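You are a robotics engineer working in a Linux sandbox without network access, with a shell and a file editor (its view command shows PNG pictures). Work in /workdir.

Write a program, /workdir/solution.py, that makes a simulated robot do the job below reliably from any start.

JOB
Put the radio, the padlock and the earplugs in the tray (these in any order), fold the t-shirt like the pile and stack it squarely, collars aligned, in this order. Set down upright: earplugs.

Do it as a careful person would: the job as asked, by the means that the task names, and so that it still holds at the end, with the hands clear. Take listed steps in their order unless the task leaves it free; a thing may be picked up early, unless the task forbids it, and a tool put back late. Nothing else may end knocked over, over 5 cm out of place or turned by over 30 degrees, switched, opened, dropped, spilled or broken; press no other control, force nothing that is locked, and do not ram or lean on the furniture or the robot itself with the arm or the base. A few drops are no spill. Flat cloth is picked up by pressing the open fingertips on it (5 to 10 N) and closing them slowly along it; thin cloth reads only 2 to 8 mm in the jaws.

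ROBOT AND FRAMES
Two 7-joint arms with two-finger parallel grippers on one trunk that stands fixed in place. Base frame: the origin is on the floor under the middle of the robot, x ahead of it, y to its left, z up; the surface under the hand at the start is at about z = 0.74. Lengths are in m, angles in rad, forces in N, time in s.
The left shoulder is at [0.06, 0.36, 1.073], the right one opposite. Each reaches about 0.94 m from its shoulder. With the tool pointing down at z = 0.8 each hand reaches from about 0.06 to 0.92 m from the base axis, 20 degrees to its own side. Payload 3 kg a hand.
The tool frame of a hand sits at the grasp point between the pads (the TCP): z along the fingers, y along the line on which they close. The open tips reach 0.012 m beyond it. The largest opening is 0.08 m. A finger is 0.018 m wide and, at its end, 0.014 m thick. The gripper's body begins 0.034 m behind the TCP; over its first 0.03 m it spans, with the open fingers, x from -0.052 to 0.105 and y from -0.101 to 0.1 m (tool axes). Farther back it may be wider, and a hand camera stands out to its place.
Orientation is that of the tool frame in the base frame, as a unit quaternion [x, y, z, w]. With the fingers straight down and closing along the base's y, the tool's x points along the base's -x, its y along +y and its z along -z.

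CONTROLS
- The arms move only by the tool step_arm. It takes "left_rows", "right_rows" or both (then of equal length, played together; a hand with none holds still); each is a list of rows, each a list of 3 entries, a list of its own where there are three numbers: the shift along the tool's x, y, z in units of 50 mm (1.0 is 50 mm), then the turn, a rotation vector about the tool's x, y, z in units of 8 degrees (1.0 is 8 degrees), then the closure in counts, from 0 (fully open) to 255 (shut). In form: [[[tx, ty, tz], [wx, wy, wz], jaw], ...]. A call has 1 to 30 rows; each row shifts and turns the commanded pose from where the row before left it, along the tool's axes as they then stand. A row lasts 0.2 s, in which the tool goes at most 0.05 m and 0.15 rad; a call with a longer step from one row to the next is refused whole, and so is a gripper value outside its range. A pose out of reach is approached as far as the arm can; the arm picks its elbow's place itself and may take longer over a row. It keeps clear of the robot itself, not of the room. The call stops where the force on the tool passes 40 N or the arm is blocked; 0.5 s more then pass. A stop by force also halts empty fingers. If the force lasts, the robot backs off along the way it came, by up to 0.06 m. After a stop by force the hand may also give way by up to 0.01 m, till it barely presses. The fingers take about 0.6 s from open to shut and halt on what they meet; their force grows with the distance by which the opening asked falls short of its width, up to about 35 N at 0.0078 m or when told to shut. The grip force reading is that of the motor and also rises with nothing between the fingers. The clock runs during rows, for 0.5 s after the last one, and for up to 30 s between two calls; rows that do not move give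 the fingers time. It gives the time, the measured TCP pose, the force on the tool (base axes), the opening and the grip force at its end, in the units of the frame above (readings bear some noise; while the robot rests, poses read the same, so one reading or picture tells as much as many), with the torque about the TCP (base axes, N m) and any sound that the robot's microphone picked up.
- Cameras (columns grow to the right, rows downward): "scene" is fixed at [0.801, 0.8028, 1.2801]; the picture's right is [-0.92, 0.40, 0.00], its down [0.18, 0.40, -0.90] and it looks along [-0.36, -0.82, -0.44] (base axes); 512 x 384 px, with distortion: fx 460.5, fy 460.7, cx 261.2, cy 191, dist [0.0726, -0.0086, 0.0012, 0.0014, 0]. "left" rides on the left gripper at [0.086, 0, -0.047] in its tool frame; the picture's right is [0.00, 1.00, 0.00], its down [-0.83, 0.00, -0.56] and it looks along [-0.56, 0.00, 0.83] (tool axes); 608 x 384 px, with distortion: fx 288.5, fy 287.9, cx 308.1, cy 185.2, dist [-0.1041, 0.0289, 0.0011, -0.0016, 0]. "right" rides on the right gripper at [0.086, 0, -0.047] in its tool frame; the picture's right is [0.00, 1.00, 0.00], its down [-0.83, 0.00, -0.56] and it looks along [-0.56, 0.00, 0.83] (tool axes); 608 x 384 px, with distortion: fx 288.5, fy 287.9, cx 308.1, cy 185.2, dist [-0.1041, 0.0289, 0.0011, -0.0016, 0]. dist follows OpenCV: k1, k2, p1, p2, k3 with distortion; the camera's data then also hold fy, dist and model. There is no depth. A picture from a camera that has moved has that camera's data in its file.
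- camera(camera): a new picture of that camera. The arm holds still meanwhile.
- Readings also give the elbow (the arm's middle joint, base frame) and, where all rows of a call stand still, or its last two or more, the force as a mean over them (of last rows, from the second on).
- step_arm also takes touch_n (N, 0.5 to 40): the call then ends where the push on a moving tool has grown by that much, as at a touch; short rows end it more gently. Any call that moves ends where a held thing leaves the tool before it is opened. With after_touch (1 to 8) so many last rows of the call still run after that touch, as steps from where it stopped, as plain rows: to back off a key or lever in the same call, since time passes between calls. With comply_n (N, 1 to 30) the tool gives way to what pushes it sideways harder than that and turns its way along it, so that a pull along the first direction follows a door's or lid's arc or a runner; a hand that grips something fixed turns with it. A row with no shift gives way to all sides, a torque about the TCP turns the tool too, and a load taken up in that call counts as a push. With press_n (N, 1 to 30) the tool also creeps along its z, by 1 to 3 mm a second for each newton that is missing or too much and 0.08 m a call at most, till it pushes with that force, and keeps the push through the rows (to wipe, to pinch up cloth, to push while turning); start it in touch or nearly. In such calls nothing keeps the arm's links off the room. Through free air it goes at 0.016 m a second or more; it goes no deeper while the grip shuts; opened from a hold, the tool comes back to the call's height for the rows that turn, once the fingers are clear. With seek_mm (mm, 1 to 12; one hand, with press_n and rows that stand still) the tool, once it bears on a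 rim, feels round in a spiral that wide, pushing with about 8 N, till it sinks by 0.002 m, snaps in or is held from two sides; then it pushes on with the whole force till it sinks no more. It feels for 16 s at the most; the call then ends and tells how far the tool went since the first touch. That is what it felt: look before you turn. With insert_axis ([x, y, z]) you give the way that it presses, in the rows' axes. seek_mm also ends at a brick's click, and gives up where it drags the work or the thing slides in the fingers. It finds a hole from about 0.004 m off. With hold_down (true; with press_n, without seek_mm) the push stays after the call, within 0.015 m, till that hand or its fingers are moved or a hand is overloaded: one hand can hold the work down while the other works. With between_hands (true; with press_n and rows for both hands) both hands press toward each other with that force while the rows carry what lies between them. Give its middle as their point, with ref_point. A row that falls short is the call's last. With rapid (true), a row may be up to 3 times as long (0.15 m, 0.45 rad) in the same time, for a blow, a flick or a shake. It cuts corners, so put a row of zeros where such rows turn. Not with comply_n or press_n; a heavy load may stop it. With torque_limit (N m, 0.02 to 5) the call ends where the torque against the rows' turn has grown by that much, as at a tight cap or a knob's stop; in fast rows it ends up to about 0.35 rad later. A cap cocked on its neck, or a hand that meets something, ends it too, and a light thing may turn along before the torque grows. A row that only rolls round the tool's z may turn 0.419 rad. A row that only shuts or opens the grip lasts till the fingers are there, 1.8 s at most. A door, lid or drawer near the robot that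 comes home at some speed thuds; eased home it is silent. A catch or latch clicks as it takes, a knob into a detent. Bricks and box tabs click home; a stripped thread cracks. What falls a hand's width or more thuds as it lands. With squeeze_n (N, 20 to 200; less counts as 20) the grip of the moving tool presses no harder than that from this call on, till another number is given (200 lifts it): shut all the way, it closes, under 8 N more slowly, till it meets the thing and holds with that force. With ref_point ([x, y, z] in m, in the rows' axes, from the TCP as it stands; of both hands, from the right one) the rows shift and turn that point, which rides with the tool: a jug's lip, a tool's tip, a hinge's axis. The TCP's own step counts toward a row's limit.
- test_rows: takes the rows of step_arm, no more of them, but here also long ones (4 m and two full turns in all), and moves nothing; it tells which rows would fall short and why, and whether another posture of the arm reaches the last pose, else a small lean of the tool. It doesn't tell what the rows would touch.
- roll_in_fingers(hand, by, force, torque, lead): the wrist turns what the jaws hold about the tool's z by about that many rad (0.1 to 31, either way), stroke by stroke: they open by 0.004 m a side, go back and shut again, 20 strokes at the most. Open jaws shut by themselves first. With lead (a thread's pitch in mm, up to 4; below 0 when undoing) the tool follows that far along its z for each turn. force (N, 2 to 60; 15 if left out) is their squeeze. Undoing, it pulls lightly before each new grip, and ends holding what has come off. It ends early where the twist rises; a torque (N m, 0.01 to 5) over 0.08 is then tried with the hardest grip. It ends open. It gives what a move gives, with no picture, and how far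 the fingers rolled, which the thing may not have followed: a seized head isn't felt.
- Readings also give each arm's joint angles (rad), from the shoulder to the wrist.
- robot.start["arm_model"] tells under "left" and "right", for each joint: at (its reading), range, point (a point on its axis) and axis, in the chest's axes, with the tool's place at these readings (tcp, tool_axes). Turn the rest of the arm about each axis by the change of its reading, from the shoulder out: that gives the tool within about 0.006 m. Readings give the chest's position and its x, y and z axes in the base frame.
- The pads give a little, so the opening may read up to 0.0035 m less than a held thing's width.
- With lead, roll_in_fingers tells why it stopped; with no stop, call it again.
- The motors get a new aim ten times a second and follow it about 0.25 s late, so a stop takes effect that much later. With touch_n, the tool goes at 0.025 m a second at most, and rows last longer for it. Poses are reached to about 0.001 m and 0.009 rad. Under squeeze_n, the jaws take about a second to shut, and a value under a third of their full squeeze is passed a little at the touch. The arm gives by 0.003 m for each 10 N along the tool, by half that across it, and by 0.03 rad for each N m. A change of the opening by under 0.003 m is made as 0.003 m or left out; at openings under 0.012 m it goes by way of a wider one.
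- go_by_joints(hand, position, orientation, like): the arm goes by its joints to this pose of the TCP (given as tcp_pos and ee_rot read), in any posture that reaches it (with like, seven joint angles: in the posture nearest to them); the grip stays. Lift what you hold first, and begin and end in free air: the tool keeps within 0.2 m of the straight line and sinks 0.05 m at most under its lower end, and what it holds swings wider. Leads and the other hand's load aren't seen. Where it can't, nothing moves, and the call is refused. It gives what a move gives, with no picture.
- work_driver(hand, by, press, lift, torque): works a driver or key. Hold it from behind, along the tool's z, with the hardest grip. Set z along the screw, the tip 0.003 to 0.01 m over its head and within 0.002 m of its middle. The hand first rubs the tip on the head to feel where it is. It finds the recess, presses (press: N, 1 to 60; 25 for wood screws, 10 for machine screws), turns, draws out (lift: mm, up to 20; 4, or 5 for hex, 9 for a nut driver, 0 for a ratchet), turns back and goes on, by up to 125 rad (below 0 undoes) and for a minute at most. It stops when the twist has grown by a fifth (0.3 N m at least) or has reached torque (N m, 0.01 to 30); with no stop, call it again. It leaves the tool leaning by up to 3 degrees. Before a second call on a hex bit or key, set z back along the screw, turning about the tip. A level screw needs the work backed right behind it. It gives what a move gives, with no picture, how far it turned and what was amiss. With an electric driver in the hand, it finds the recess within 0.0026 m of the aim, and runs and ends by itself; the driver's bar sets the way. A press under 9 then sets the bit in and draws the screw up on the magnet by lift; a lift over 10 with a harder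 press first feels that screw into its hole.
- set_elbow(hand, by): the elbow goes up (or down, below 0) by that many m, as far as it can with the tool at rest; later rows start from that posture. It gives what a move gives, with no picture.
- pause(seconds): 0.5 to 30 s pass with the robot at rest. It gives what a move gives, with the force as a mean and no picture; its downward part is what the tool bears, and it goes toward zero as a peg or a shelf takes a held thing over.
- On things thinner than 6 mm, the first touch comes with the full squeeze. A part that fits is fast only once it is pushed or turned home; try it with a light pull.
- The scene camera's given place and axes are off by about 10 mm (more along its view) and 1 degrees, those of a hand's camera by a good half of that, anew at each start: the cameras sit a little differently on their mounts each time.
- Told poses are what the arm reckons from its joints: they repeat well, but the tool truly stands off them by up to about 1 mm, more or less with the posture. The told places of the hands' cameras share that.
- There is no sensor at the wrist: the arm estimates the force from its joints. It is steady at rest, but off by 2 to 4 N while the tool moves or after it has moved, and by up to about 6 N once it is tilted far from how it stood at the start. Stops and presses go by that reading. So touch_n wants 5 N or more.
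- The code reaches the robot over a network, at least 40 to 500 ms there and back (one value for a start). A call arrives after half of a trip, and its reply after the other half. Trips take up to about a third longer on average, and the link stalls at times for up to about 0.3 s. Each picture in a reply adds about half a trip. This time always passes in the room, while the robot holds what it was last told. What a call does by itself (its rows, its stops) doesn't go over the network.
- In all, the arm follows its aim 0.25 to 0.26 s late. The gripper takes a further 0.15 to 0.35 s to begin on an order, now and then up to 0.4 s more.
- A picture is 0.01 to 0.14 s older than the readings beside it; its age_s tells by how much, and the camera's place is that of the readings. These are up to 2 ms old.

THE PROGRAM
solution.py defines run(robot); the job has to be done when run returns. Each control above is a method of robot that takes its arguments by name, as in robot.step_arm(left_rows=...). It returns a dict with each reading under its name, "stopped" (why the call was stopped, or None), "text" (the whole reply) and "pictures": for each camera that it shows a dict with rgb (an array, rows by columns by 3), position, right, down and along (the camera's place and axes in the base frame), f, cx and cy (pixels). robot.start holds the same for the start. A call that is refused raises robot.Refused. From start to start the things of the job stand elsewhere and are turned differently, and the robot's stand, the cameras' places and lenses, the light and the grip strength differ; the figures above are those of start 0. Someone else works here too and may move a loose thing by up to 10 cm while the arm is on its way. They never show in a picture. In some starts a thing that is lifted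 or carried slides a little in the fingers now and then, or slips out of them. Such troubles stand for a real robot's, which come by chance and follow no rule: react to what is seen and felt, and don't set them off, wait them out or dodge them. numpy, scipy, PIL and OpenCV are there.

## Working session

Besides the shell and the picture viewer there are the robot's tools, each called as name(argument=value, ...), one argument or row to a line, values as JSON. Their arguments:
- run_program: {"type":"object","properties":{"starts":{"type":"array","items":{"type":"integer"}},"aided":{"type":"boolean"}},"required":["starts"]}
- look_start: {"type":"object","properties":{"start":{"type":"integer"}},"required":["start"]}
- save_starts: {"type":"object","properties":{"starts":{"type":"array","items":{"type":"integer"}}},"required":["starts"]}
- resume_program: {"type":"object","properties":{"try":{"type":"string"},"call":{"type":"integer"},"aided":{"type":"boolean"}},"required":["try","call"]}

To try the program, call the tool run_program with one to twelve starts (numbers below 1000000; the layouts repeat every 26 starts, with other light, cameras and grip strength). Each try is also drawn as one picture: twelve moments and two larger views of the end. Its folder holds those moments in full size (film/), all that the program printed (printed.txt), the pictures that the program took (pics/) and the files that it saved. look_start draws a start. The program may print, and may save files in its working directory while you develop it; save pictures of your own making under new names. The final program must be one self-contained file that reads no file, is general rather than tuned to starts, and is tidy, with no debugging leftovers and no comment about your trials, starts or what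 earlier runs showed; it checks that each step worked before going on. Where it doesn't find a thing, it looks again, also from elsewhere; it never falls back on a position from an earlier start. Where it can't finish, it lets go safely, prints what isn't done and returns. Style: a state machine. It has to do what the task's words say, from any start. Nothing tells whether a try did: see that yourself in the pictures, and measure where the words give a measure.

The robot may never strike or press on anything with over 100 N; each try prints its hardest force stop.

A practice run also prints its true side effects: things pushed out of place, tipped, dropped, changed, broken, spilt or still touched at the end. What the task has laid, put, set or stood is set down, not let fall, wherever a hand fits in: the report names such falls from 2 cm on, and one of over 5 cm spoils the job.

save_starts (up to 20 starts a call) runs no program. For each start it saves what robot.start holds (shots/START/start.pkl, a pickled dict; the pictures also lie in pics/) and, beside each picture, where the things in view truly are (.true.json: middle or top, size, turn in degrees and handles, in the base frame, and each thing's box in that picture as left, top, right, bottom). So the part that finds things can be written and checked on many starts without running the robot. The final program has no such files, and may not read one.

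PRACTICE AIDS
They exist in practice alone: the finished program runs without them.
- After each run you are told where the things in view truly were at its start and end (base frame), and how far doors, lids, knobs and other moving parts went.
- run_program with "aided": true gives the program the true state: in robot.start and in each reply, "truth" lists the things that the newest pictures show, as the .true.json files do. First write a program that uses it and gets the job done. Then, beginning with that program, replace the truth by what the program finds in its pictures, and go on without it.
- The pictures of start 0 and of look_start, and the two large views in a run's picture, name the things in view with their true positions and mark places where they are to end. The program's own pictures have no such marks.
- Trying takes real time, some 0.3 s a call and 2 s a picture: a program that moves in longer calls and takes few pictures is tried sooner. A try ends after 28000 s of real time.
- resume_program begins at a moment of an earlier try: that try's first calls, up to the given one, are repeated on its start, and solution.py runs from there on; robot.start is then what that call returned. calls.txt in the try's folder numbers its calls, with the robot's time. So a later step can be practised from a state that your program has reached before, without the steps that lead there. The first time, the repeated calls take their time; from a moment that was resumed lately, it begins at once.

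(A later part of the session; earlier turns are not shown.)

View /workdir/tmp/a.png

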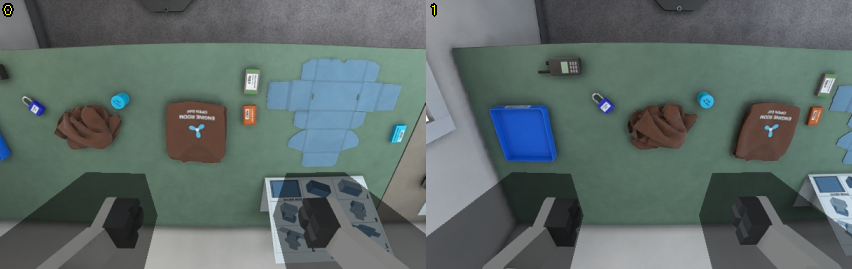

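```bash
cd /workdir && ls -la . src dev tmp runs && cat src/a_head.py src/b_view.py
```

```text
.:
total 56
drwxr-xr-x 10 agent agent  4096 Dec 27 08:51 .
drwxr-xr-x 22 root  root   4096 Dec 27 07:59 ..
drwxr-xr-x  2 agent agent  4096 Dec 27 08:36 __pycache__
drwxr-xr-x  2 agent agent  4096 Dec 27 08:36 dev
drwxr-xr-x  2 agent agent  4096 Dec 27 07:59 pics
drwxr-xr-x 21 agent agent  4096 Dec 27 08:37 runs
drwxr-xr-x 42 agent agent  4096 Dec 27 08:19 shots
-rw-r--r--  1 agent agent 13882 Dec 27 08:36 solution.py
drwxr-xr-x  2 agent agent  4096 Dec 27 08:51 src
drwxr-xr-x  3 agent agent  4096 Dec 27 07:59 start0
drwxr-xr-x  2 agent agent  4096 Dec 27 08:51 tmp

dev:
total 40
drwxr-xr-x  2 agent agent 4096 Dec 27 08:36 .
drwxr-xr-x 10 agent agent 4096 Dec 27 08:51 ..
-rw-r--r--  1 agent agent 4110 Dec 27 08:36 aid.py
-rw-r--r--  1 agent agent 4096 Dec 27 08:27 base.py
-rw-r--r--  1 agent agent 1547 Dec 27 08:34 cam.py
-rw-r--r--  1 agent agent 1302 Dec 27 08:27 e1.py
-rw-r--r--  1 agent agent  728 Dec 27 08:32 e2.py
-rw-r--r--  1 agent agent 4129 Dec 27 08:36 e3.py

runs:
total 84
drwxr-xr-x 21 agent agent 4096 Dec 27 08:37 .
drwxr-xr-x 10 agent agent 4096 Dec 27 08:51 ..
drwxr-xr-x  4 agent agent 4096 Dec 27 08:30 003_start4
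drwxr-xr-x  4 agent agent 4096 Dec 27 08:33 004_start0
drwxr-xr-x  4 agent agent 4096 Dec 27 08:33 004_start1
drwxr-xr-x  4 agent agent 4096 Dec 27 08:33 004_start12
drwxr-xr-x  4 agent agent 4096 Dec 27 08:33 004_start15
drwxr-xr-x  4 agent agent 4096 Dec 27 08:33 004_start17
drwxr-xr-x  4 agent agent 4096 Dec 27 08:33 004_start18
drwxr-xr-x  4 agent agent 4096 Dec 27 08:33 004_start19
drwxr-xr-x  4 agent agent 4096 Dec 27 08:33 004_start21
drwxr-xr-x  4 agent agent 4096 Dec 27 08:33 004_start25
drwxr-xr-x  4 agent agent 4096 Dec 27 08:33 004_start5
drwxr-xr-x  4 agent agent 4096 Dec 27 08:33 004_start6
drwxr-xr-x  4 agent agent 4096 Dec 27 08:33 004_start9
drwxr-xr-x  4 agent agent 4096 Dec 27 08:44 005_start12
drwxr-xr-x  4 agent agent 4096 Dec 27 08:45 005_start16
drwxr-xr-x  4 agent agent 4096 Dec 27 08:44 005_start17
drwxr-xr-x  4 agent agent 4096 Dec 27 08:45 005_start22
drwxr-xr-x  4 agent agent 4096 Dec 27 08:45 005_start25
drwxr-xr-x  4 agent agent 4096 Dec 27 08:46 005_start3

src:
total 24
drwxr-xr-x  2 agent agent 4096 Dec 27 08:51 .
drwxr-xr-x 10 agent agent 4096 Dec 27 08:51 ..
-rw-r--r--  1 agent agent 2657 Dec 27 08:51 a_head.py
-rw-r--r--  1 agent agent 9456 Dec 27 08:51 b_view.py

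tmp:
total 896
drwxr-xr-x  2 agent agent   4096 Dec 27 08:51 .
drwxr-xr-x 10 agent agent   4096 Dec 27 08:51 ..
-rw-r--r--  1 agent agent    869 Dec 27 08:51 L.py
-rw-r--r--  1 agent agent 281161 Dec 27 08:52 a.png
-rw-r--r--  1 agent agent 547182 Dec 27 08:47 b.png
-rw-r--r--  1 agent agent   2125 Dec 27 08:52 cal.pkl
-rw-r--r--  1 agent agent   1306 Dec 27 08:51 cal.py
-rw-r--r--  1 agent agent   1848 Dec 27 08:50 col.py
-rw-r--r--  1 agent agent   1892 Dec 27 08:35 ik.py
-rw-r--r--  1 agent agent   1010 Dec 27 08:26 mont.py
-rw-r--r--  1 agent agent    526 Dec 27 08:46 sh.py
-rw-r--r--  1 agent agent   1066 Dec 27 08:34 top.py
-rw-r--r--  1 agent agent  41407 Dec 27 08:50 truth.pkl
"""Put the radio, padlock and earplugs in the tray, then fold the t-shirt and stack it on the pile."""
import itertools
import math
import time

import cv2
import numpy as np
from scipy import ndimage
from scipy.optimize import least_squares, minimize
from scipy.spatial.transform import Rotation

HANDS = ("left", "right")
SIDE = {"left": 1.0, "right": -1.0}
TABLE_Z = 0.74
UP = np.array([0.0, 0.0, 1.0])
FINGERS_DOWN = np.diag([-1.0, 1.0, -1.0])
QUARTER = math.pi / 2


class Trouble(Exception):
    """A step could not be carried out."""


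# ---------------------------------------------------------------- geometry

def turn(vector):
    """Rotation matrix of a rotation vector."""
    x, y, z = vector
    angle = math.sqrt(x * x + y * y + z * z)
    if angle < 1e-15:
        return np.eye(3)
    k = np.array([[0.0, -z, y], [z, 0.0, -x], [-y, x, 0.0]]) / angle
    return np.eye(3) + math.sin(angle) * k + (1 - math.cos(angle)) * (k @ k)


def turn_vector(matrix):
    return Rotation.from_matrix(matrix).as_rotvec()


def wrap(angle, period=2 * math.pi):
    return (angle + period / 2) % period - period / 2


def heading(angle):
    return np.array([math.cos(angle), math.sin(angle)])


def angle_of(v):
    return math.atan2(v[1], v[0])


def unit(v):
    return np.asarray(v, float) / max(np.linalg.norm(v), 1e-9)


def left_of(v):
    return np.array([-v[1], v[0]])


def at(xy, height):
    """The point over xy at a height above the table."""
    return np.array([xy[0], xy[1], TABLE_Z + height])


def tool(yaw=0.0, pitch=0.0, roll=0.0):
    """Fingers down, the camera looking along yaw; pitch swings the fingers the way it looks, roll to its left."""
    return turn((0, 0, yaw)) @ turn((0, -pitch, 0)) @ turn((roll, 0, 0)) @ FINGERS_DOWN


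def disk(radius):
    r = max(1, int(round(radius)))
    return cv2.getStructuringElement(cv2.MORPH_ELLIPSE, (2 * r + 1, 2 * r + 1))


def opened(mask, radius):
    return cv2.morphologyEx(mask.astype(np.uint8), cv2.MORPH_OPEN, disk(radius)) > 0


def closed(mask, radius):
    return cv2.morphologyEx(mask.astype(np.uint8), cv2.MORPH_CLOSE, disk(radius)) > 0


def grown(mask, radius):
    return cv2.dilate(mask.astype(np.uint8), disk(radius)) > 0


def shrunk(mask, radius):
    return cv2.erode(mask.astype(np.uint8), disk(radius)) > 0


def blobs(mask, least=1):
    """The connected parts of a mask with at least so many pixels, largest first."""
    count, labels, stats, _ = cv2.connectedComponentsWithStats(mask.astype(np.uint8))
    order = sorted(range(1, count), key=lambda i: -stats[i, cv2.CC_STAT_AREA])
    return [labels == i for i in order if stats[i, cv2.CC_STAT_AREA] >= least]


# ---------------------------------------------------------------- pictures

class Grid:
    """A top view of a patch of table: rows run along x, columns along y."""

    def __init__(self, low, high, step):
        self.low, self.step = np.array(low, float), step
        xs, ys = (np.arange(low[i], high[i], step) for i in (0, 1))
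        self.xy = np.stack(np.meshgrid(xs, ys, indexing="ij"), -1)
        self.shape = self.xy.shape[:2]

    @classmethod
    def around(cls, centre, half, step):
        return cls(np.asarray(centre) - half, np.asarray(centre) + half, step)

    def cell(self, xy):
        return (np.asarray(xy) - self.low) / self.step

    def read(self, field, xy, outside=0.0):
        cells = np.moveaxis(self.cell(xy).reshape(-1, 2), -1, 0)
        values = ndimage.map_coordinates(field.astype(np.float32, copy=False), cells, order=1, cval=outside)
        return values.reshape(np.shape(xy)[:-1])

    def area(self, mask):
        return float(mask.sum()) * self.step ** 2

    def fill(self, polygon):
        mask = np.zeros(self.shape, np.uint8)
        cv2.fillPoly(mask, [np.round(self.cell(polygon)[:, ::-1] * 16).astype(np.int32)], 1, shift=4)
        return mask > 0

    def outline(self, mask):
        """The outer contour of a blob, anticlockwise, as table coordinates."""
        found, _ = cv2.findContours(mask.astype(np.uint8), cv2.RETR_EXTERNAL, cv2.CHAIN_APPROX_NONE)
        points = self.low + max(found, key=len)[:, 0, ::-1] * self.step
        return points if cv2.contourArea(points.astype(np.float32), True) > 0 else points[::-1]

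    def depth(self, mask):
        """Signed distance to the mask's border, positive inside."""
        inside = cv2.distanceTransform(mask.astype(np.uint8), cv2.DIST_L2, 5)
        outside = cv2.distanceTransform((~mask).astype(np.uint8), cv2.DIST_L2, 5)
        return np.clip(np.where(mask, inside - 0.5, 0.5 - outside) * self.step, -2, 2).astype(np.float32)


class View:
    """A hand camera's picture with its lens model and its colours relative to the table's green."""

    def __init__(self, picture, hand, gap=0.08, green=None):
        self.hand = hand
        self.rgb = np.ascontiguousarray(picture["rgb"])
        u, _, vt = np.linalg.svd(np.array([picture[k] for k in ("right", "down", "along")], float).T)
        self.told = np.array(picture["position"], float), u @ vt
        self.mount(np.zeros(6))
        self.lens = np.array([[picture["f"], 0, picture["cx"]],
                              [0, picture.get("fy", picture["f"]), picture["cy"]], [0, 0, 1.0]])
        self.dist = np.array(picture.get("dist", np.zeros(5)), float)
        self.clear = ~self.fingers(gap)
        self.colour = self.log_colour(self.rgb)
        self.green = self.table_colour(green)

    def mount(self, error):
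        """Apply the shift and turn by which the camera sits off its told place."""
        self.position = self.told[0] + self.told[1] @ error[:3]
        self.axes = self.told[1] @ turn(error[3:])

    def fingers(self, gap):
        mask = np.zeros(self.rgb.shape[:2], np.uint8)
        mount = np.array([[0, -0.827, -0.562], [1, 0, 0], [0, -0.562, 0.827]])
        for side in (-1, 1):
            corners = [(x, side * (gap / 2 + y), z) for x in (-0.017, 0.017)
                       for y, z in ((-0.007, 0.018), (0.022, 0.018), (-0.007, -0.015), (0.02, -0.04), (0.047, -0.04))]
            rays = (np.array(corners) - (0.086, 0, -0.047)) @ mount
            cv2.fillConvexPoly(mask, cv2.convexHull(self.pixels(rays).astype(np.int32)), 1)
        return mask > 0

    @staticmethod
    def log_colour(rgb):
        """Red over green, blue over green and brightness, all as logarithms."""
        log = np.log(cv2.GaussianBlur(rgb.astype(np.float32), (0, 0), 0.8) + 4)
        return np.stack([log[..., 0] - log[..., 1], log[..., 2] - log[..., 1], log.mean(-1)], -1)

    def table_colour(self, fallback):
        red, blue = self.colour[..., 0], self.colour[..., 1]
        guess = self.clear & (red < -0.06) & (red > -0.4) & (blue < -0.06) & (blue > -0.45)
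        if guess.sum() < 4000:
            return np.array([-0.16, -0.18, 4.5]) if fallback is None else fallback
        return np.median(self.colour[guess], 0)

    def pixels(self, rays):
        depth = np.maximum(rays[..., 2], 1e-3)
        x, y = rays[..., 0] / depth, rays[..., 1] / depth
        r2 = np.minimum(x * x + y * y, 3.0)
        k1, k2, p1, p2, k3 = self.dist
        gain = 1 + r2 * (k1 + r2 * (k2 + r2 * k3))
        u = x * gain + 2 * p1 * x * y + p2 * (r2 + 2 * x * x)
        v = y * gain + p1 * (r2 + 2 * y * y) + 2 * p2 * x * y
        return np.stack([u * self.lens[0, 0] + self.lens[0, 2], v * self.lens[1, 1] + self.lens[1, 2]], -1)

    def project(self, points):
        rays = (np.asarray(points, float) - self.position) @ self.axes
        pixels = self.pixels(rays)
        pixels[rays[..., 2] < 0.4 * np.linalg.norm(rays, axis=-1)] = -1000
        return pixels

    def top(self, grid, height=0.0):
        """The picture as seen from above, as if everything lay at one height."""
        return Top(self, grid, height)


class Top:
    """A view laid onto a grid, with masks of the colours that matter."""

    def __init__(self, view, grid, height):
        self.view, self.grid, self.height = view, grid, height
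        points = np.dstack([grid.xy, np.full(grid.shape, TABLE_Z + height)])
        pixels = view.project(points).astype(np.float32)
        self.seen = cv2.remap(view.clear.astype(np.float32), pixels, None, cv2.INTER_LINEAR) > 0.99
        colour = cv2.remap(view.colour, pixels, None, cv2.INTER_LINEAR) - view.green.astype(np.float32)
        self.redness, self.blueness, self.light = np.moveaxis(colour, -1, 0)

    @property
    def table(self):
        return self.seen & (np.abs(self.redness) < 0.085) & (np.abs(self.blueness) < 0.11)

    @property
    def blue(self):
        return self.seen & (self.blueness - self.redness > 0.27) & (self.blueness > 0.25)

    @property
    def orange(self):
        return self.seen & (self.redness > 0.55) & (self.blueness < -0.2)

    @property
    def red(self):
        return self.seen & (self.redness > 0.6) & (self.blueness > -0.05)

    @property
    def yellow(self):
        return self.seen & (self.redness > 0.17) & (self.redness < 0.55) & (self.blueness < -0.3)

    @property
    def grey(self):
        return (self.seen & (self.blueness > 0.1) & (self.redness > 0.04) & (self.redness < 0.4)
                & (self.blueness - self.redness < 0.22))


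def table_pattern(top):
    """The faint mottling of the bare table, and where it can be seen."""
    bare = shrunk(closed(top.table, 1), 5)
    weight = bare.astype(np.float32)

    def mean(sigma):
        return cv2.GaussianBlur(top.light * weight, (0, 0), sigma) / (cv2.GaussianBlur(weight, (0, 0), sigma) + 1e-4)

    fine = mean(1.0) - 2 * mean(5.0) + mean(7.0)
    return np.clip(fine, -0.015, 0.015) * weight, bare


def calibrate(views, grid):
    """Find how each hand's camera sits off its told place, by matching the table's mottling between views."""
    patterns = [table_pattern(v.top(grid)) for v in views]
    size, slack, matches = 32, 9, []
    for (i, (first, first_ok)), (j, (second, second_ok)) in itertools.combinations(enumerate(patterns), 2):
        both = first_ok & second_ok
        for r in range(slack, grid.shape[0] - size - slack, size // 2):
            for c in range(slack, grid.shape[1] - size - slack, size // 2):
                if both[r:r + size, c:c + size].mean() < 0.7:
                    continue
                score = cv2.matchTemplate(second[r - slack:r + size + slack, c - slack:c + size + slack],
                                          first[r:r + size, c:c + size], cv2.TM_CCOEFF_NORMED)
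                a, b = np.unravel_index(score.argmax(), score.shape)
                if score[a, b] < 0.4 or not (0 < a < 2 * slack and 0 < b < 2 * slack):
                    continue
                peak = [(lo - hi) / (2 * (lo + hi - 2 * score[a, b]) - 1e-9)
                        for lo, hi in ((score[a - 1, b], score[a + 1, b]), (score[a, b - 1], score[a, b + 1]))]
                here = grid.xy[r, c] + (size - 1) / 2 * grid.step
                matches.append((i, j, *here, *(here + (np.array([a, b]) - slack + peak) * grid.step), score[a, b]))
    if len(matches) < 12:
        return {h: np.zeros(6) for h in HANDS}
    matches = np.array(matches)
    pairs = matches[:, :2].astype(int)
    spots = np.dstack([matches[:, 2:6].reshape(-1, 2, 2), np.full(pairs.shape, TABLE_Z)])
    origins, frames = np.array([v.position for v in views]), np.array([v.axes for v in views])
    rays = np.einsum("nka,nkab->nkb", spots - origins[pairs], frames[pairs])
    spread = np.tile([0.004] * 3 + [0.008] * 3, 2)

    def misfit(x):
        error = dict(zip(HANDS, (x * spread).reshape(2, 6)))
        origin = np.array([v.told[0] + v.told[1] @ error[v.hand][:3] for v in views])[pairs]
        way = np.einsum("nkab,nkb->nka", np.array([v.told[1] @ turn(error[v.hand][3:]) for v in views])[pairs], rays)
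        hits = origin[..., :2] + way[..., :2] * ((TABLE_Z - origin[..., 2]) / way[..., 2])[..., None]
        gap = (hits[:, 0] - hits[:, 1]) / 0.0015
        return np.r_[(gap * matches[:, 6:] / (1 + (gap ** 2).sum(1, keepdims=True)) ** 0.3).ravel(), 0.7 * x]

    x = least_squares(misfit, np.zeros(12), loss="soft_l1").x
    return dict(zip(HANDS, (x * spread).reshape(2, 6)))
```

```bash
cd /workdir && cat dev/base.py dev/aid.py dev/e3.py tmp/ik.py tmp/L.py tmp/sh.py tmp/mont.py
```

```text
import math
import time
import cv2
import numpy as np
from scipy.spatial.transform import Rotation as Rot

HANDS = ("left", "right")
DOWN = np.array([[-1.0, 0, 0], [0, 1.0, 0], [0, 0, -1.0]])
CAM_POS = np.array([0.086, 0.0, -0.047])
CAM_ALONG = np.array([-0.562, 0.0, 0.827])


def rz(a):
    return Rot.from_rotvec([0, 0, a]).as_matrix()


def rv(v):
    return Rot.from_rotvec(np.asarray(v, float)).as_matrix()


def tool(yaw=0.0, pitch=0.0, roll=0.0):
    """Fingers down, pitched outward (away from the camera side), then turned about the vertical."""
    return rz(yaw) @ rv([0, -pitch, 0]) @ rv([roll, 0, 0]) @ DOWN


class Bot:
    def __init__(self, robot):
        self.r = robot
        self.last = robot.start
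        self.jaw = {h: (0 if robot.start[h + "_finger_gap"] > 0.07 else 255) for h in HANDS}
        self.t0 = time.time()
        self.n = 0

    def pos(self, h):
        return np.array(self.last[h + "_tcp_pos"], float)

    def rot(self, h):
        return Rot.from_quat(self.last[h + "_ee_rot"]).as_matrix()

    def gap(self, h):
        return self.last[h + "_finger_gap"]

    def force(self, h):
        return np.array(self.last[h + "_contact_force"], float)

    def log(self, tag):
        s = self.last
        print(f"[{s['clock']:.1f}|{time.time()-self.t0:.0f}s] {tag} stop={s['stopped']}", *[
            f"{h[0]}:{np.round(self.pos(h),3)} g{self.gap(h):.4f} F{np.round(self.force(h),1)}" for h in HANDS], flush=True)

    def rows(self, h, poses, jaws):
        p, R = self.pos(h), self.rot(h)
        out = []
        for (q, S), j in zip(poses, jaws):
            out.append([list(map(float, R.T @ (q - p) / 0.05)),
                        list(map(float, Rot.from_matrix(R.T @ S).as_rotvec() / math.radians(8))), int(j)])
            p, R = q, S
        return out

    def play(self, paths, jaws=None, **opts):
        """paths: hand -> list of (position, rotation), one a row."""
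        n = len(next(iter(paths.values())))
        for a in range(0, n, 30):
            kw = {}
            for h, path in paths.items():
                js = jaws[h][a:a + 30] if jaws and h in jaws else [self.jaw[h]] * len(path[a:a + 30])
                kw[h + "_rows"] = self.rows(h, path[a:a + 30], js)
                self.jaw[h] = js[-1]
            self.last = self.r.step_arm(**kw, **opts)
            if self.last["stopped"]:
                break
        return self.last

    def move(self, goals, step=0.045, turn=0.14, jaw=None, **opts):
        """goals: hand -> list of (position, rotation) waypoints (equal counts)."""
        goals = {h: (g if isinstance(g, list) else [g]) for h, g in goals.items()}
        cur = {h: (self.pos(h), self.rot(h)) for h in goals}
        paths = {h: [] for h in goals}
        for k in range(len(next(iter(goals.values())))):
            n = 1
            seg = {}
            for h in goals:
                q, S = goals[h][k]
                q = cur[h][0] if q is None else np.asarray(q, float)
                S = cur[h][1] if S is None else S
                w = Rot.from_matrix(cur[h][1].T @ S).as_rotvec()
                seg[h] = (q, S, w)
                n = max(n, math.ceil(np.linalg.norm(q - cur[h][0]) / step), math.ceil(np.linalg.norm(w) / turn))
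            for h, (q, S, w) in seg.items():
                p, R = cur[h]
                paths[h] += [(p + (q - p) * i / n, R @ rv(w * i / n)) for i in range(1, n + 1)]
                cur[h] = (q, S)
        for h, j in (jaw or {}).items():
            self.jaw[h] = j
        self.play(paths, **opts)
        self.log("move")
        return self.last

    def grip(self, jaws, rows=1, **opts):
        kw = {h + "_rows": [[[0, 0, 0], [0, 0, 0], int(j)]] * rows for h, j in jaws.items()}
        self.jaw.update(jaws)
        self.last = self.r.step_arm(**kw, **opts)
        self.log("grip")
        return self.last

    def look(self, cam):
        res = self.r.camera(camera=cam)
        if "truth" in res:
            self.truth = res["truth"]
        return res["pictures"][cam]

    def shirt(self):
        t = self.last.get("truth")
        return t
import pickle, sys, io
LOG = open("log.txt", "w")
_print = print
def print(*a, **k):
    k.pop("flush", None); _print(*a, file=LOG, flush=True)
Z0 = 0.74
SHOTS = []
def wrap(a, period=2*math.pi):
    return (a + period/2) % period - period/2
class Aid(Bot):
    def __init__(self, robot):
        super().__init__(robot)
        self.T = {}
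        self.upd(robot.start)
    def upd(self, res):
        for t in res.get("truth") or []:
            if t["name"] == "folded blue t-shirt" and t["centre"][2] < 0.76 and t["name"] in self.T: continue
            self.T[t["name"]] = t
    def log(self, tag):
        self.upd(self.last)
        s = self.last
        print(f"[{s['clock']:.1f}|{time.time()-self.t0:.0f}s] {tag} {(s['stopped'] or '')[:90]}", *[
            f"{h[0]}:{np.round(self.pos(h),3)} g{self.gap(h)*1000:.1f} F{np.round(self.force(h),0)}" for h in HANDS])
    def look(self, cam, tag=""):
        res = self.r.camera(camera=cam); self.upd(res)
        SHOTS.append((tag, cam, res["pictures"][cam], res.get("truth")))
        pickle.dump(SHOTS, open("shots.pkl", "wb"))
        return res["pictures"][cam]
    def sh(self, tag=""):
        t = self.T["blue t-shirt"]
        print("   SHIRT", tag, t["own_corners"], "neck", t["neck"], "open", t["lies_open"], "top", t["top_z"], "corners", t["corners"])
        return np.array(t["own_corners"] + [t["neck"]])
    def carry(self, h, name, to, yaw_to=None):
        t = self.T[name]; c = np.array(t["centre"]); yaw = math.radians(t["yaw"])
        ax = np.array([-math.sin(yaw), math.cos(yaw), 0])
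        if name != "earplugs":
            c = c - ax * (0.02 if name == "radio" else 0.018)
            ya = wrap(yaw - math.pi/2, math.pi)
        else:
            ya = math.pi/2 if h == "right" else -math.pi/2
        z = Z0 + (0.03 if name == "earplugs" else 0.016)
        self.move({h: ([c[0], c[1], 0.93], tool(ya))}, jaw={h: 0})
        self.look(h, name)
        self.move({h: ([c[0], c[1], z], None)}, step=0.03)
        self.grip({h: 255})
        yt = ya if yaw_to is None else yaw_to
        self.move({h: [([c[0], c[1], 0.87], None), ([to[0], to[1], 0.87], tool(yt)), ([to[0], to[1], z + to[2] + 0.001], None)]}, step=0.04)
        self.grip({h: int(255*(1 - (self.gap(h)+0.015)/0.08))}, rows=3)
        self.move({h: ([to[0], to[1], 0.93], None)})
    def clear(self):
        self.move({"left": ([0.45, 0.30, 1.3], tool(0, -0.15)), "right": ([0.45, -0.22, 1.3], tool(0, -0.15))})
        self.look("left", "survey"); self.look("right", "survey")
        tr = np.array(self.T["tray"]["centre"])
        self.tray = tr; self.edge = tr[0] - 0.3
        self.carry("right", "radio", [tr[0]-0.02, tr[1]-0.02, 0.004], 0)
        self.carry("right", "padlock", [tr[0]-0.03, tr[1]+0.06, 0.004], 0)
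        e = self.T["earplugs"]["centre"]
        if math.hypot(e[0]-0.06, e[1]+0.36) > 0.78:
            self.move({"right": ([0.45, -0.3, 1.1], tool(0))})
            self.carry("left", "earplugs", [self.edge+0.05, 0.0, 0])
            self.move({"left": ([0.45, 0.35, 1.1], tool(0))})
            self.look("right")
        self.carry("right", "earplugs", [tr[0]+0.06, tr[1]+0.05, 0.004], 0)
        self.move({"right": ([0.45, -0.28, 1.1], tool(0)), "left": ([0.45, 0.3, 1.1], tool(0))})
    def pinch(self, pts, opening=0.04, press=6):
        """pts: hand -> (xy, rotation)"""
        j = int(255*(1-opening/0.08))
        self.move({h: [([p[0], p[1], max(0.86, min(self.pos(h)[2], 0.9))], R), ([p[0], p[1], 0.78], R), ([p[0], p[1], 0.757], R)] for h, (p, R) in pts.items()}, jaw={h: j for h in pts})
        self.grip({h: j for h in pts}, rows=3, press_n=press)
        self.grip({h: 255 for h in pts}, rows=5, press_n=press)
    def shake(self, hands, vec, n=3, k=1):
        vec = np.array(vec, float)
        paths = {}
        for h in hands:
            p, R = self.pos(h), self.rot(h)
            seq = []
            for i in range(n):
                seq += [(p + vec*(a+1)/k, R) for a in range(k)] + [(p + vec*(k-1-a)/k, R) for a in range(k)]
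            paths[h] = seq
        self.play(paths, rapid=True); self.log("shake")
def inward(p, c, d):
    p = np.array(p)[:2]; v = np.array(c)[:2] - p
    return p + v/np.linalg.norm(v)*d, math.atan2(v[1], v[0])
def views(b, tag):
    for c in ("scene", "left", "right"): b.look(c, tag)
    return b.sh(tag)
def top(b, y0, tag):
    b.move({"left": ([b.edge+0.22, y0+0.2, 1.25], tool(0, -0.3)), "right": ([b.edge+0.22, y0-0.2, 1.25], tool(0, -0.3))}, jaw={"left": 0, "right": 0})
    return views(b, tag)
def run(robot):
    b = Aid(robot)
    c = np.array(b.T["blue t-shirt"]["centre"])
    V = int(np.argmin([np.linalg.norm(c[:2]-k) for k in ([.484,.048],[.528,.002],[.569,-.146],[.594,.023],[.658,.071],[.688,.041])]))
    print("variant", V)
    b.clear()
    y0 = b.tray[1] + 0.41
    if V == 0:
        for yaw in (0, -1.5, 1.5):
            b.move({"left": ([c[0]-0.03*math.cos(yaw), c[1]-0.03*math.sin(yaw), 0.93], tool(yaw))}); b.look("left", "heap")
    t = b.T["blue t-shirt"]; K = b.sh("heap"); c = np.array(t["centre"])
    tip, yaw = inward(t["corners"][0], c, 0.012)
    b.pinch({"left": (tip, tool(yaw))})
    YL, YR = -math.pi/2, math.pi/2
    if V in (0, 1, 2):
        # other sleeve straight from the heap
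        b.move({"left": ([tip[0]-0.03, tip[1]+0.14, 0.84], tool(YL))})
        K = b.sh("pulled")
        q, yaw = inward(K[2], c, -0.004)
        b.move({"right": ([q[0], q[1], 0.92], tool(yaw))}); b.look("right", "sleeve2")
        b.pinch({"right": (q, tool(yaw))}, opening=0.03)
        x = b.edge + 0.25
        b.move({"left": ([x, y0+0.2, 1.38], tool(YL)), "right": ([x, y0-0.2, 1.38], tool(YR))})
        views(b, "up")
        b.move({"left": ([x, y0+0.36, 1.38], None), "right": ([x, y0-0.36, 1.38], None)}, touch_n=5, step=0.02)
        w = (b.pos("left")[1]-b.pos("right")[1])/2 - 0.008
        b.move({"left": ([x, y0+w, 1.38], None), "right": ([x, y0-w, 1.38], None)})
        views(b, "taut")
        b.shake(HANDS, [0.14, 0, 0] if V != 1 else [0, 0, -0.14], n=3)
        views(b, "shaken")
        def both(x, z): return {"left": ([x, y0+w, z], None), "right": ([x, y0-w, z], None)}
        def way(pts): return {h: [both(*p)[h] for p in pts] for h in HANDS}
        if V == 0:
            b.move(way([(0.78, 1.33), (0.76, 1.15), (0.45, 0.86), (b.edge+0.03, 0.775)]))
        elif V == 1:
            b.move(way([(0.30, 1.33), (0.30, 1.15), (0.6, 0.86), (0.76, 0.775)]))
        else:
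            b.move(way([(0.45, 1.30)]))
            b.move(way([(0.80, 1.25), (0.72, 1.0), (0.5, 0.85)]), rapid=True, step=0.145)
            b.move(way([(b.edge+0.04, 0.775)]))
        b.grip({"left": 100, "right": 100}, rows=3)
        b.move({h: (b.pos(h)+[0, 0, 0.1], None) for h in HANDS})
        top(b, y0, "flat")
    else:
        x = b.edge + 0.25
        b.move({"left": ([x, y0+0.1, 1.55], tool(YL, 0)), "right": ([0.4, y0-0.3, 1.1], tool(0.8, 0.5))})
        views(b, "hang")
        b.shake(["left"], [0, 0, -0.14] if V != 4 else [0.14, 0, 0], n=3)
        b.grip({"left": 255}, rows=3)
        K = views(b, "shaken")
        low = int(np.argmin(K[:4, 2])); L = 1.55 - K[low, 2]
        print("low", low, L)
        b.move({"left": [([x, y0-0.1, Z0+L+0.02], None), ([x, y0-0.06, Z0+L-0.06], None), ([x, y0+0.25, Z0+L-0.2], None)], "right": [([x-0.1, y0-0.38, 1.05], tool(0.8, 0))]*3})
        K = views(b, "trail")
        q = K[low][:2] + [0, 0.012]
        b.pinch({"right": (q, tool(YR))}, opening=0.04)
        b.move({"left": ([x, y0+0.27, 1.25], tool(YL)), "right": ([x, y0-0.27, 1.25], tool(YR))})
        b.move({"left": ([x, y0+0.42, 1.25], None), "right": ([x, y0-0.36, 1.25], None)}, touch_n=5, step=0.02)
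        pl, pr = b.pos("left")[1]-0.008, b.pos("right")[1]+0.008
        def both(x, z): return {"left": ([x, pl, z], None), "right": ([x, pr, z], None)}
        def way(pts): return {h: [both(*p)[h] for p in pts] for h in HANDS}
        views(b, "taut")
        b.shake(HANDS, [0.14, 0, 0], n=2)
        views(b, "shaken2")
        b.move(way([(0.78, 1.2), (0.76, 1.0), (0.55, 0.84), (b.edge+0.06, 0.82)]))
        b.grip({"left": 100, "right": 100}, rows=3)
        b.move({h: (b.pos(h)+[0, 0, 0.1], None) for h in HANDS})
        top(b, y0, "diag")
import pickle,glob
exec(open('dev/base.py').read())
class Kin:
    def __init__(s,m,ch):
        s.at=np.array(m['at']);s.pt=np.array(m['point'])+ch;a=np.array(m['axis']);s.ax=a/np.linalg.norm(a,axis=1)[:,None]
        s.tcp=np.array(m['tcp'])+ch;s.R0=np.array(m['tool_axes']).T;s.rng=np.array(m['range'])
    def fk(s,q):
        R=np.eye(3);t=np.zeros(3);P=[];A=[]
        for i in range(7):
            p=R@s.pt[i]+t;a=R@s.ax[i];P.append(p);A.append(a)
            Q=rv(a*(q[i]-s.at[i]));R=Q@R;t=Q@(t-p)+p
        return R@s.tcp+t,R@s.R0,np.array(P),np.array(A)
    def ik(s,q,p,R,W=np.ones(7),it=10):
        q=q.copy()
        for _ in range(it):
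            x,S,P,A=s.fk(q)
            e=np.r_[p-x,Rot.from_matrix(R@S.T).as_rotvec()]
            J=np.r_[np.cross(A,x-P).T,A.T]
            q+=W*(J.T@np.linalg.solve((J*W)@J.T+1e-5*np.eye(6),e))
        return q
np.set_printoptions(precision=3,suppress=True,linewidth=150)
for n in (0,9,25):
    st=pickle.load(open(f'shots/{n}/start.pkl','rb'));out,T=pickle.load(open(f'runs/004_start{n}/survey.pkl','rb'))
    seq=[st]+[o[2] for o in out[::2]]
    for h in HANDS:
        k=Kin(st['arm_model'][h],np.array(st['chest position']))
        for a,b in zip(seq,seq[1:]):
            q=np.array(a[h+'_joint angles']);p0=np.array(a[h+'_tcp_pos']);p1=np.array(b[h+'_tcp_pos'])
            R0=Rot.from_quat(a[h+'_ee_rot']).as_matrix();R1=Rot.from_quat(b[h+'_ee_rot']).as_matrix();w=Rot.from_matrix(R0.T@R1).as_rotvec()
            for t in np.linspace(0,1,20): q=k.ik(q,p0+(p1-p0)*t,R0@rv(w*t),it=3)
            print(n,h,q,np.array(b[h+'_joint angles']),k.fk(q)[2][3],np.array(b[h+'_elbow']))
k=Kin(st['arm_model']['right'],np.array(st['chest position']))
print(k.fk(np.array([0.25, -0.826, -0.379, 2.599, 0.134, 1.059, -0.712])))
print(k.fk(np.zeros(7)))
k=Kin(st['arm_model']['left'],np.array(st['chest position']))
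print(k.fk(np.zeros(7)))
import glob,pickle,sys,os
sys.path.insert(0,'/workdir/tmp')
from mont import mont
exec(''.join(open(f).read() for f in sorted(glob.glob('/workdir/src/*.py'))))
np.set_printoptions(precision=3,suppress=True,linewidth=170)
TR=pickle.load(open('/workdir/tmp/truth.pkl','rb'))
def toprgb(v,g,h=0.0,gain=1.0):
    p=v.project(np.dstack([g.xy,np.full(g.shape,TABLE_Z+h)])).astype(np.float32)
    m=cv2.remap(v.rgb,p,None,cv2.INTER_LINEAR)[...,::-1]
    return cv2.convertScaleAbs(np.ascontiguousarray(m[::-1,::-1]),alpha=gain)
def px(g,xy):
    c=g.cell(np.asarray(xy)[...,:2]);return np.stack([g.shape[1]-1-c[...,1],g.shape[0]-1-c[...,0]],-1).round().astype(np.int32)
def dot(im,g,xy,col=(0,0,255),r=3):
    for p in px(g,xy).reshape(-1,2): cv2.circle(im,tuple(map(int,p)),r,col,-1)
def poly(im,g,xy,col=(0,255,255),closed_=True): cv2.polylines(im,[px(g,xy)],closed_,col,1)
import sys,pickle,cv2
sys.path.insert(0,'tmp');from mont import mont
# usage: sh.py out cols scale  run:tag[,tag]:cam[,cam] ...
ims=[];labs=[]
for a in sys.argv[4:]:
    run,tags,cams=(a.split(':')+['',''])[:3]
    for i,s in enumerate(pickle.load(open(f'runs/{run}/shots.pkl','rb'))):
        if (not tags or s[0] in tags.split(',')) and (not cams or s[1][0] in cams):
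            ims.append(s[2]['rgb'][...,::-1].copy());labs.append(f'{run} {i} {s[0]} {s[1]}')
mont(ims,sys.argv[1],int(sys.argv[2]),float(sys.argv[3]),labs)
import sys,cv2,numpy as np
def mont(files,out,cols=3,scale=1.0,labels=None):
    ims=[]
    for i,f in enumerate(files):
        im=cv2.imread(f) if isinstance(f,str) else f.copy()
        if scale!=1: im=cv2.resize(im,None,fx=scale,fy=scale,interpolation=cv2.INTER_AREA if scale<1 else cv2.INTER_CUBIC)
        lab=labels[i] if labels else (f[-34:] if isinstance(f,str) else str(i))
        cv2.putText(im,str(lab),(3,14),cv2.FONT_HERSHEY_SIMPLEX,0.45,(0,0,0),3)
        cv2.putText(im,str(lab),(3,14),cv2.FONT_HERSHEY_SIMPLEX,0.45,(0,255,255),1)
        ims.append(im)
    h=max(i.shape[0] for i in ims);w=max(i.shape[1] for i in ims)
    rows=(len(ims)+cols-1)//cols
    M=np.zeros((rows*h,cols*w,3),np.uint8)
    for i,im in enumerate(ims):
        if im.ndim==2: im=cv2.cvtColor(im,cv2.COLOR_GRAY2BGR)
        M[(i//cols)*h:(i//cols)*h+im.shape[0],(i%cols)*w:(i%cols)*w+im.shape[1]]=im
    cv2.imwrite(out,M)
if __name__=='__main__':
    mont(sys.argv[4:],sys.argv[1],int(sys.argv[2]),float(sys.argv[3]))
```

```bash
cd /workdir && python3 tmp/sh.py tmp/a.png 3 0.9 005_start12:heap,taut,flat 005_start17:taut,flat:s 005_start25:taut,flat:s && cat runs/005_start12/log.txt | cut -c1-260 | tail -32
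```

```text
[36.7|42s] move  l:[0.45 0.3  1.3 ] g79.9 F[-2.  2.  0.] r:[0.404 0.324 0.932] g79.7 F[-0. -1. -1.]
[39.2|45s] move  l:[0.45 0.3  1.3 ] g79.9 F[-2.  1. -0.] r:[0.405 0.324 0.771] g79.7 F[-0. -1.  0.]
[40.6|46s] grip  l:[0.45 0.3  1.3 ] g79.9 F[-2.  2. -0.] r:[0.405 0.324 0.771] g41.6 F[-0.  0. -1.]
[46.2|52s] move  l:[0.45 0.3  1.3 ] g79.9 F[-2.  1. -1.] r:[ 0.6   -0.351  0.776] g41.6 F[0. 1. 0.]
[48.0|54s] grip  l:[0.45 0.3  1.3 ] g79.9 F[-2.  0. -1.] r:[ 0.6   -0.35   0.775] g56.5 F[-0.  0.  1.]
[49.7|56s] move  l:[0.45 0.3  1.3 ] g79.9 F[-1. -0. -0.] r:[ 0.599 -0.35   0.93 ] g56.5 F[ 0.  1. -1.]
[51.7|58s] move  l:[0.45  0.301 1.1  ] g79.9 F[-0.  2. -1.] r:[ 0.451 -0.28   1.1  ] g56.5 F[ 0.  0. -0.]
[54.1|61s] move  l:[0.455 0.048 0.93 ] g79.9 F[-0.  2. -2.] r:[ 0.451 -0.281  1.1  ] g56.5 F[-0. -0. -1.]
[57.6|64s] move  l:[0.482 0.078 0.93 ] g79.9 F[-0.  2. -2.] r:[ 0.45 -0.28  1.1 ] g56.5 F[ 0.  0. -0.]
[63.6|71s] move  l:[0.482 0.018 0.93 ] g79.9 F[ 2.  1. -1.] r:[ 0.451 -0.28   1.1  ] g56.5 F[ 0.  0. -1.]
   SHIRT heap [[0.407, 0.071, 0.742], [0.472, 0.02, 0.744], [0.47, -0.037, 0.741], [0.432, 0.139, 0.741]] neck [0.583, 0.02, 0.749] open 0.18 top 0.828 corners [[0.394, 0.146, 0.755], [0.471, -0.058, 0.753], [0.596, 0.008, 0.746], [0.487, 0.148, 0.749]]
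[69.1|79s] move  l:[0.404 0.138 0.758] g40.1 F[-0. -0.  0.] r:[ 0.45  -0.281  1.1  ] g56.5 F[-0.  1. -0.]
[70.5|90s] grip  l:[0.404 0.138 0.756] g40.1 F[-0.  1.  7.] r:[ 0.45 -0.28  1.1 ] g56.5 F[-0.  0. -0.]
[72.9|113s] grip  l:[0.405 0.138 0.756] g3.4 F[1. 1. 7.] r:[ 0.45 -0.28  1.1 ] g56.5 F[-0.  0. -0.]
[75.3|132s] move  l:[0.372 0.278 0.839] g3.2 F[ 1.  1. -1.] r:[ 0.45 -0.28  1.1 ] g56.5 F[-0.  0.  0.]
   SHIRT pulled [[0.34, 0.205, 0.742], [0.398, 0.138, 0.743], [0.406, 0.071, 0.741], [0.358, 0.28, 0.768]] neck [0.517, 0.135, 0.75] open 0.18 top 0.843 corners [[0.322, 0.199, 0.78], [0.409, 0.051, 0.751], [0.529, 0.121, 0.746], [0.36, 0.307, 0.774]]
[78.6|160s] move  l:[0.372 0.277 0.838] g3.2 F[-1. -0. -2.] r:[0.402 0.071 0.922] g56.5 F[ 0. -0. -0.]
[81.0|182s] move  l:[0.372 0.277 0.838] g3.2 F[-1. -0. -2.] r:[0.403 0.073 0.76 ] g30.2 F[ 0. -2.  8.]
[82.4|197s] grip  l:[0.372 0.277 0.838] g3.2 F[-1.  0. -2.] r:[0.402 0.072 0.76 ] g30.4 F[ 1. -1.  5.]
[85.0|226s] grip  l:[0.372 0.277 0.838] g3.2 F[-1.  0. -2.] r:[0.402 0.073 0.759] g2.3 F[-0.  0.  6.]
[89.2|270s] move  l:[0.491 0.211 1.38 ] g3.2 F[-1.  0. -1.] r:[ 0.49  -0.187  1.379] g2.3 F[1. 1. 0.]
   SHIRT up [[0.477, 0.227, 1.074], [0.479, -0.097, 1.03], [0.504, -0.199, 1.356], [0.461, 0.221, 1.315]] neck [0.498, 0.011, 1.177] open 0.18 top 1.384 corners [[0.464, 0.242, 1.323], [0.491, -0.202, 1.361], [0.519, -0.195, 1.356], [0.493, 0.227, 1.351]]
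[94.5|304s] move stopped in row 4 (left hand): the force on the tool changed by as much as was asked; the c l:[0.491 0.273 1.381] g3.2 F[-1. -3. -1.] r:[ 0.49  -0.249  1.379] g2.3 F[-1.  3.  0.]
[95.5|310s] move  l:[0.49  0.264 1.379] g3.2 F[ 0.  0. -0.] r:[ 0.491 -0.244  1.38 ] g2.3 F[0. 0. 0.]
   SHIRT taut [[0.476, 0.212, 1.085], [0.485, -0.108, 1.073], [0.507, -0.248, 1.36], [0.471, 0.264, 1.312]] neck [0.492, 0.007, 1.235] open 0.13 top 1.384 corners [[0.482, 0.284, 1.311], [0.491, -0.257, 1.372], [0.508, -0.254, 1.367], [0.491, 0.284, 1.317]]
[103.6|367s] shake  l:[0.49  0.263 1.378] g3.2 F[ 1. -1.  0.] r:[ 0.491 -0.244  1.379] g2.3 F[ 0.  2. -0.]
   SHIRT shaken [[0.472, 0.212, 1.086], [0.481, -0.109, 1.073], [0.508, -0.248, 1.361], [0.474, 0.267, 1.311]] neck [0.492, 0.008, 1.235] open 0.14 top 1.385 corners [[0.481, 0.281, 1.315], [0.492, -0.257, 1.373], [0.508, -0.253, 1.368], [0.493, 0.287, 1.309]]
[107.5|400s] move  l:[0.674 0.264 1.347] g3.2 F[-0. -1. -2.] r:[ 0.668 -0.244  1.35 ] g2.3 F[-0.  2. -1.]
[110.5|419s] grip  l:[0.674 0.265 1.348] g48.8 F[-1.  0.  0.] r:[ 0.668 -0.243  1.35 ] g48.4 F[ 1.  0. -1.]
[111.6|421s] move  l:[0.673 0.264 1.348] g48.8 F[ 1.  1. -2.] r:[ 0.666 -0.243  1.351] g48.4 F[ 0.  0. -1.]
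[115.0|424s] move  l:[0.46  0.21  1.249] g79.7 F[-0.  1. -1.] r:[ 0.46  -0.19   1.249] g79.9 F[0. 1. 1.]
   SHIRT flat [[0.635, 0.157, 0.742], [0.639, -0.134, 0.742], [0.745, -0.339, 0.741], [0.752, 0.143, 0.761]] neck [0.708, -0.103, 0.741] open 0.4 top 0.794 corners [[0.72, -0.337, 0.748], [0.745, -0.339, 0.741], [0.812, 0.131, 0.746], [0.635, 0.157, 0.742]]
```

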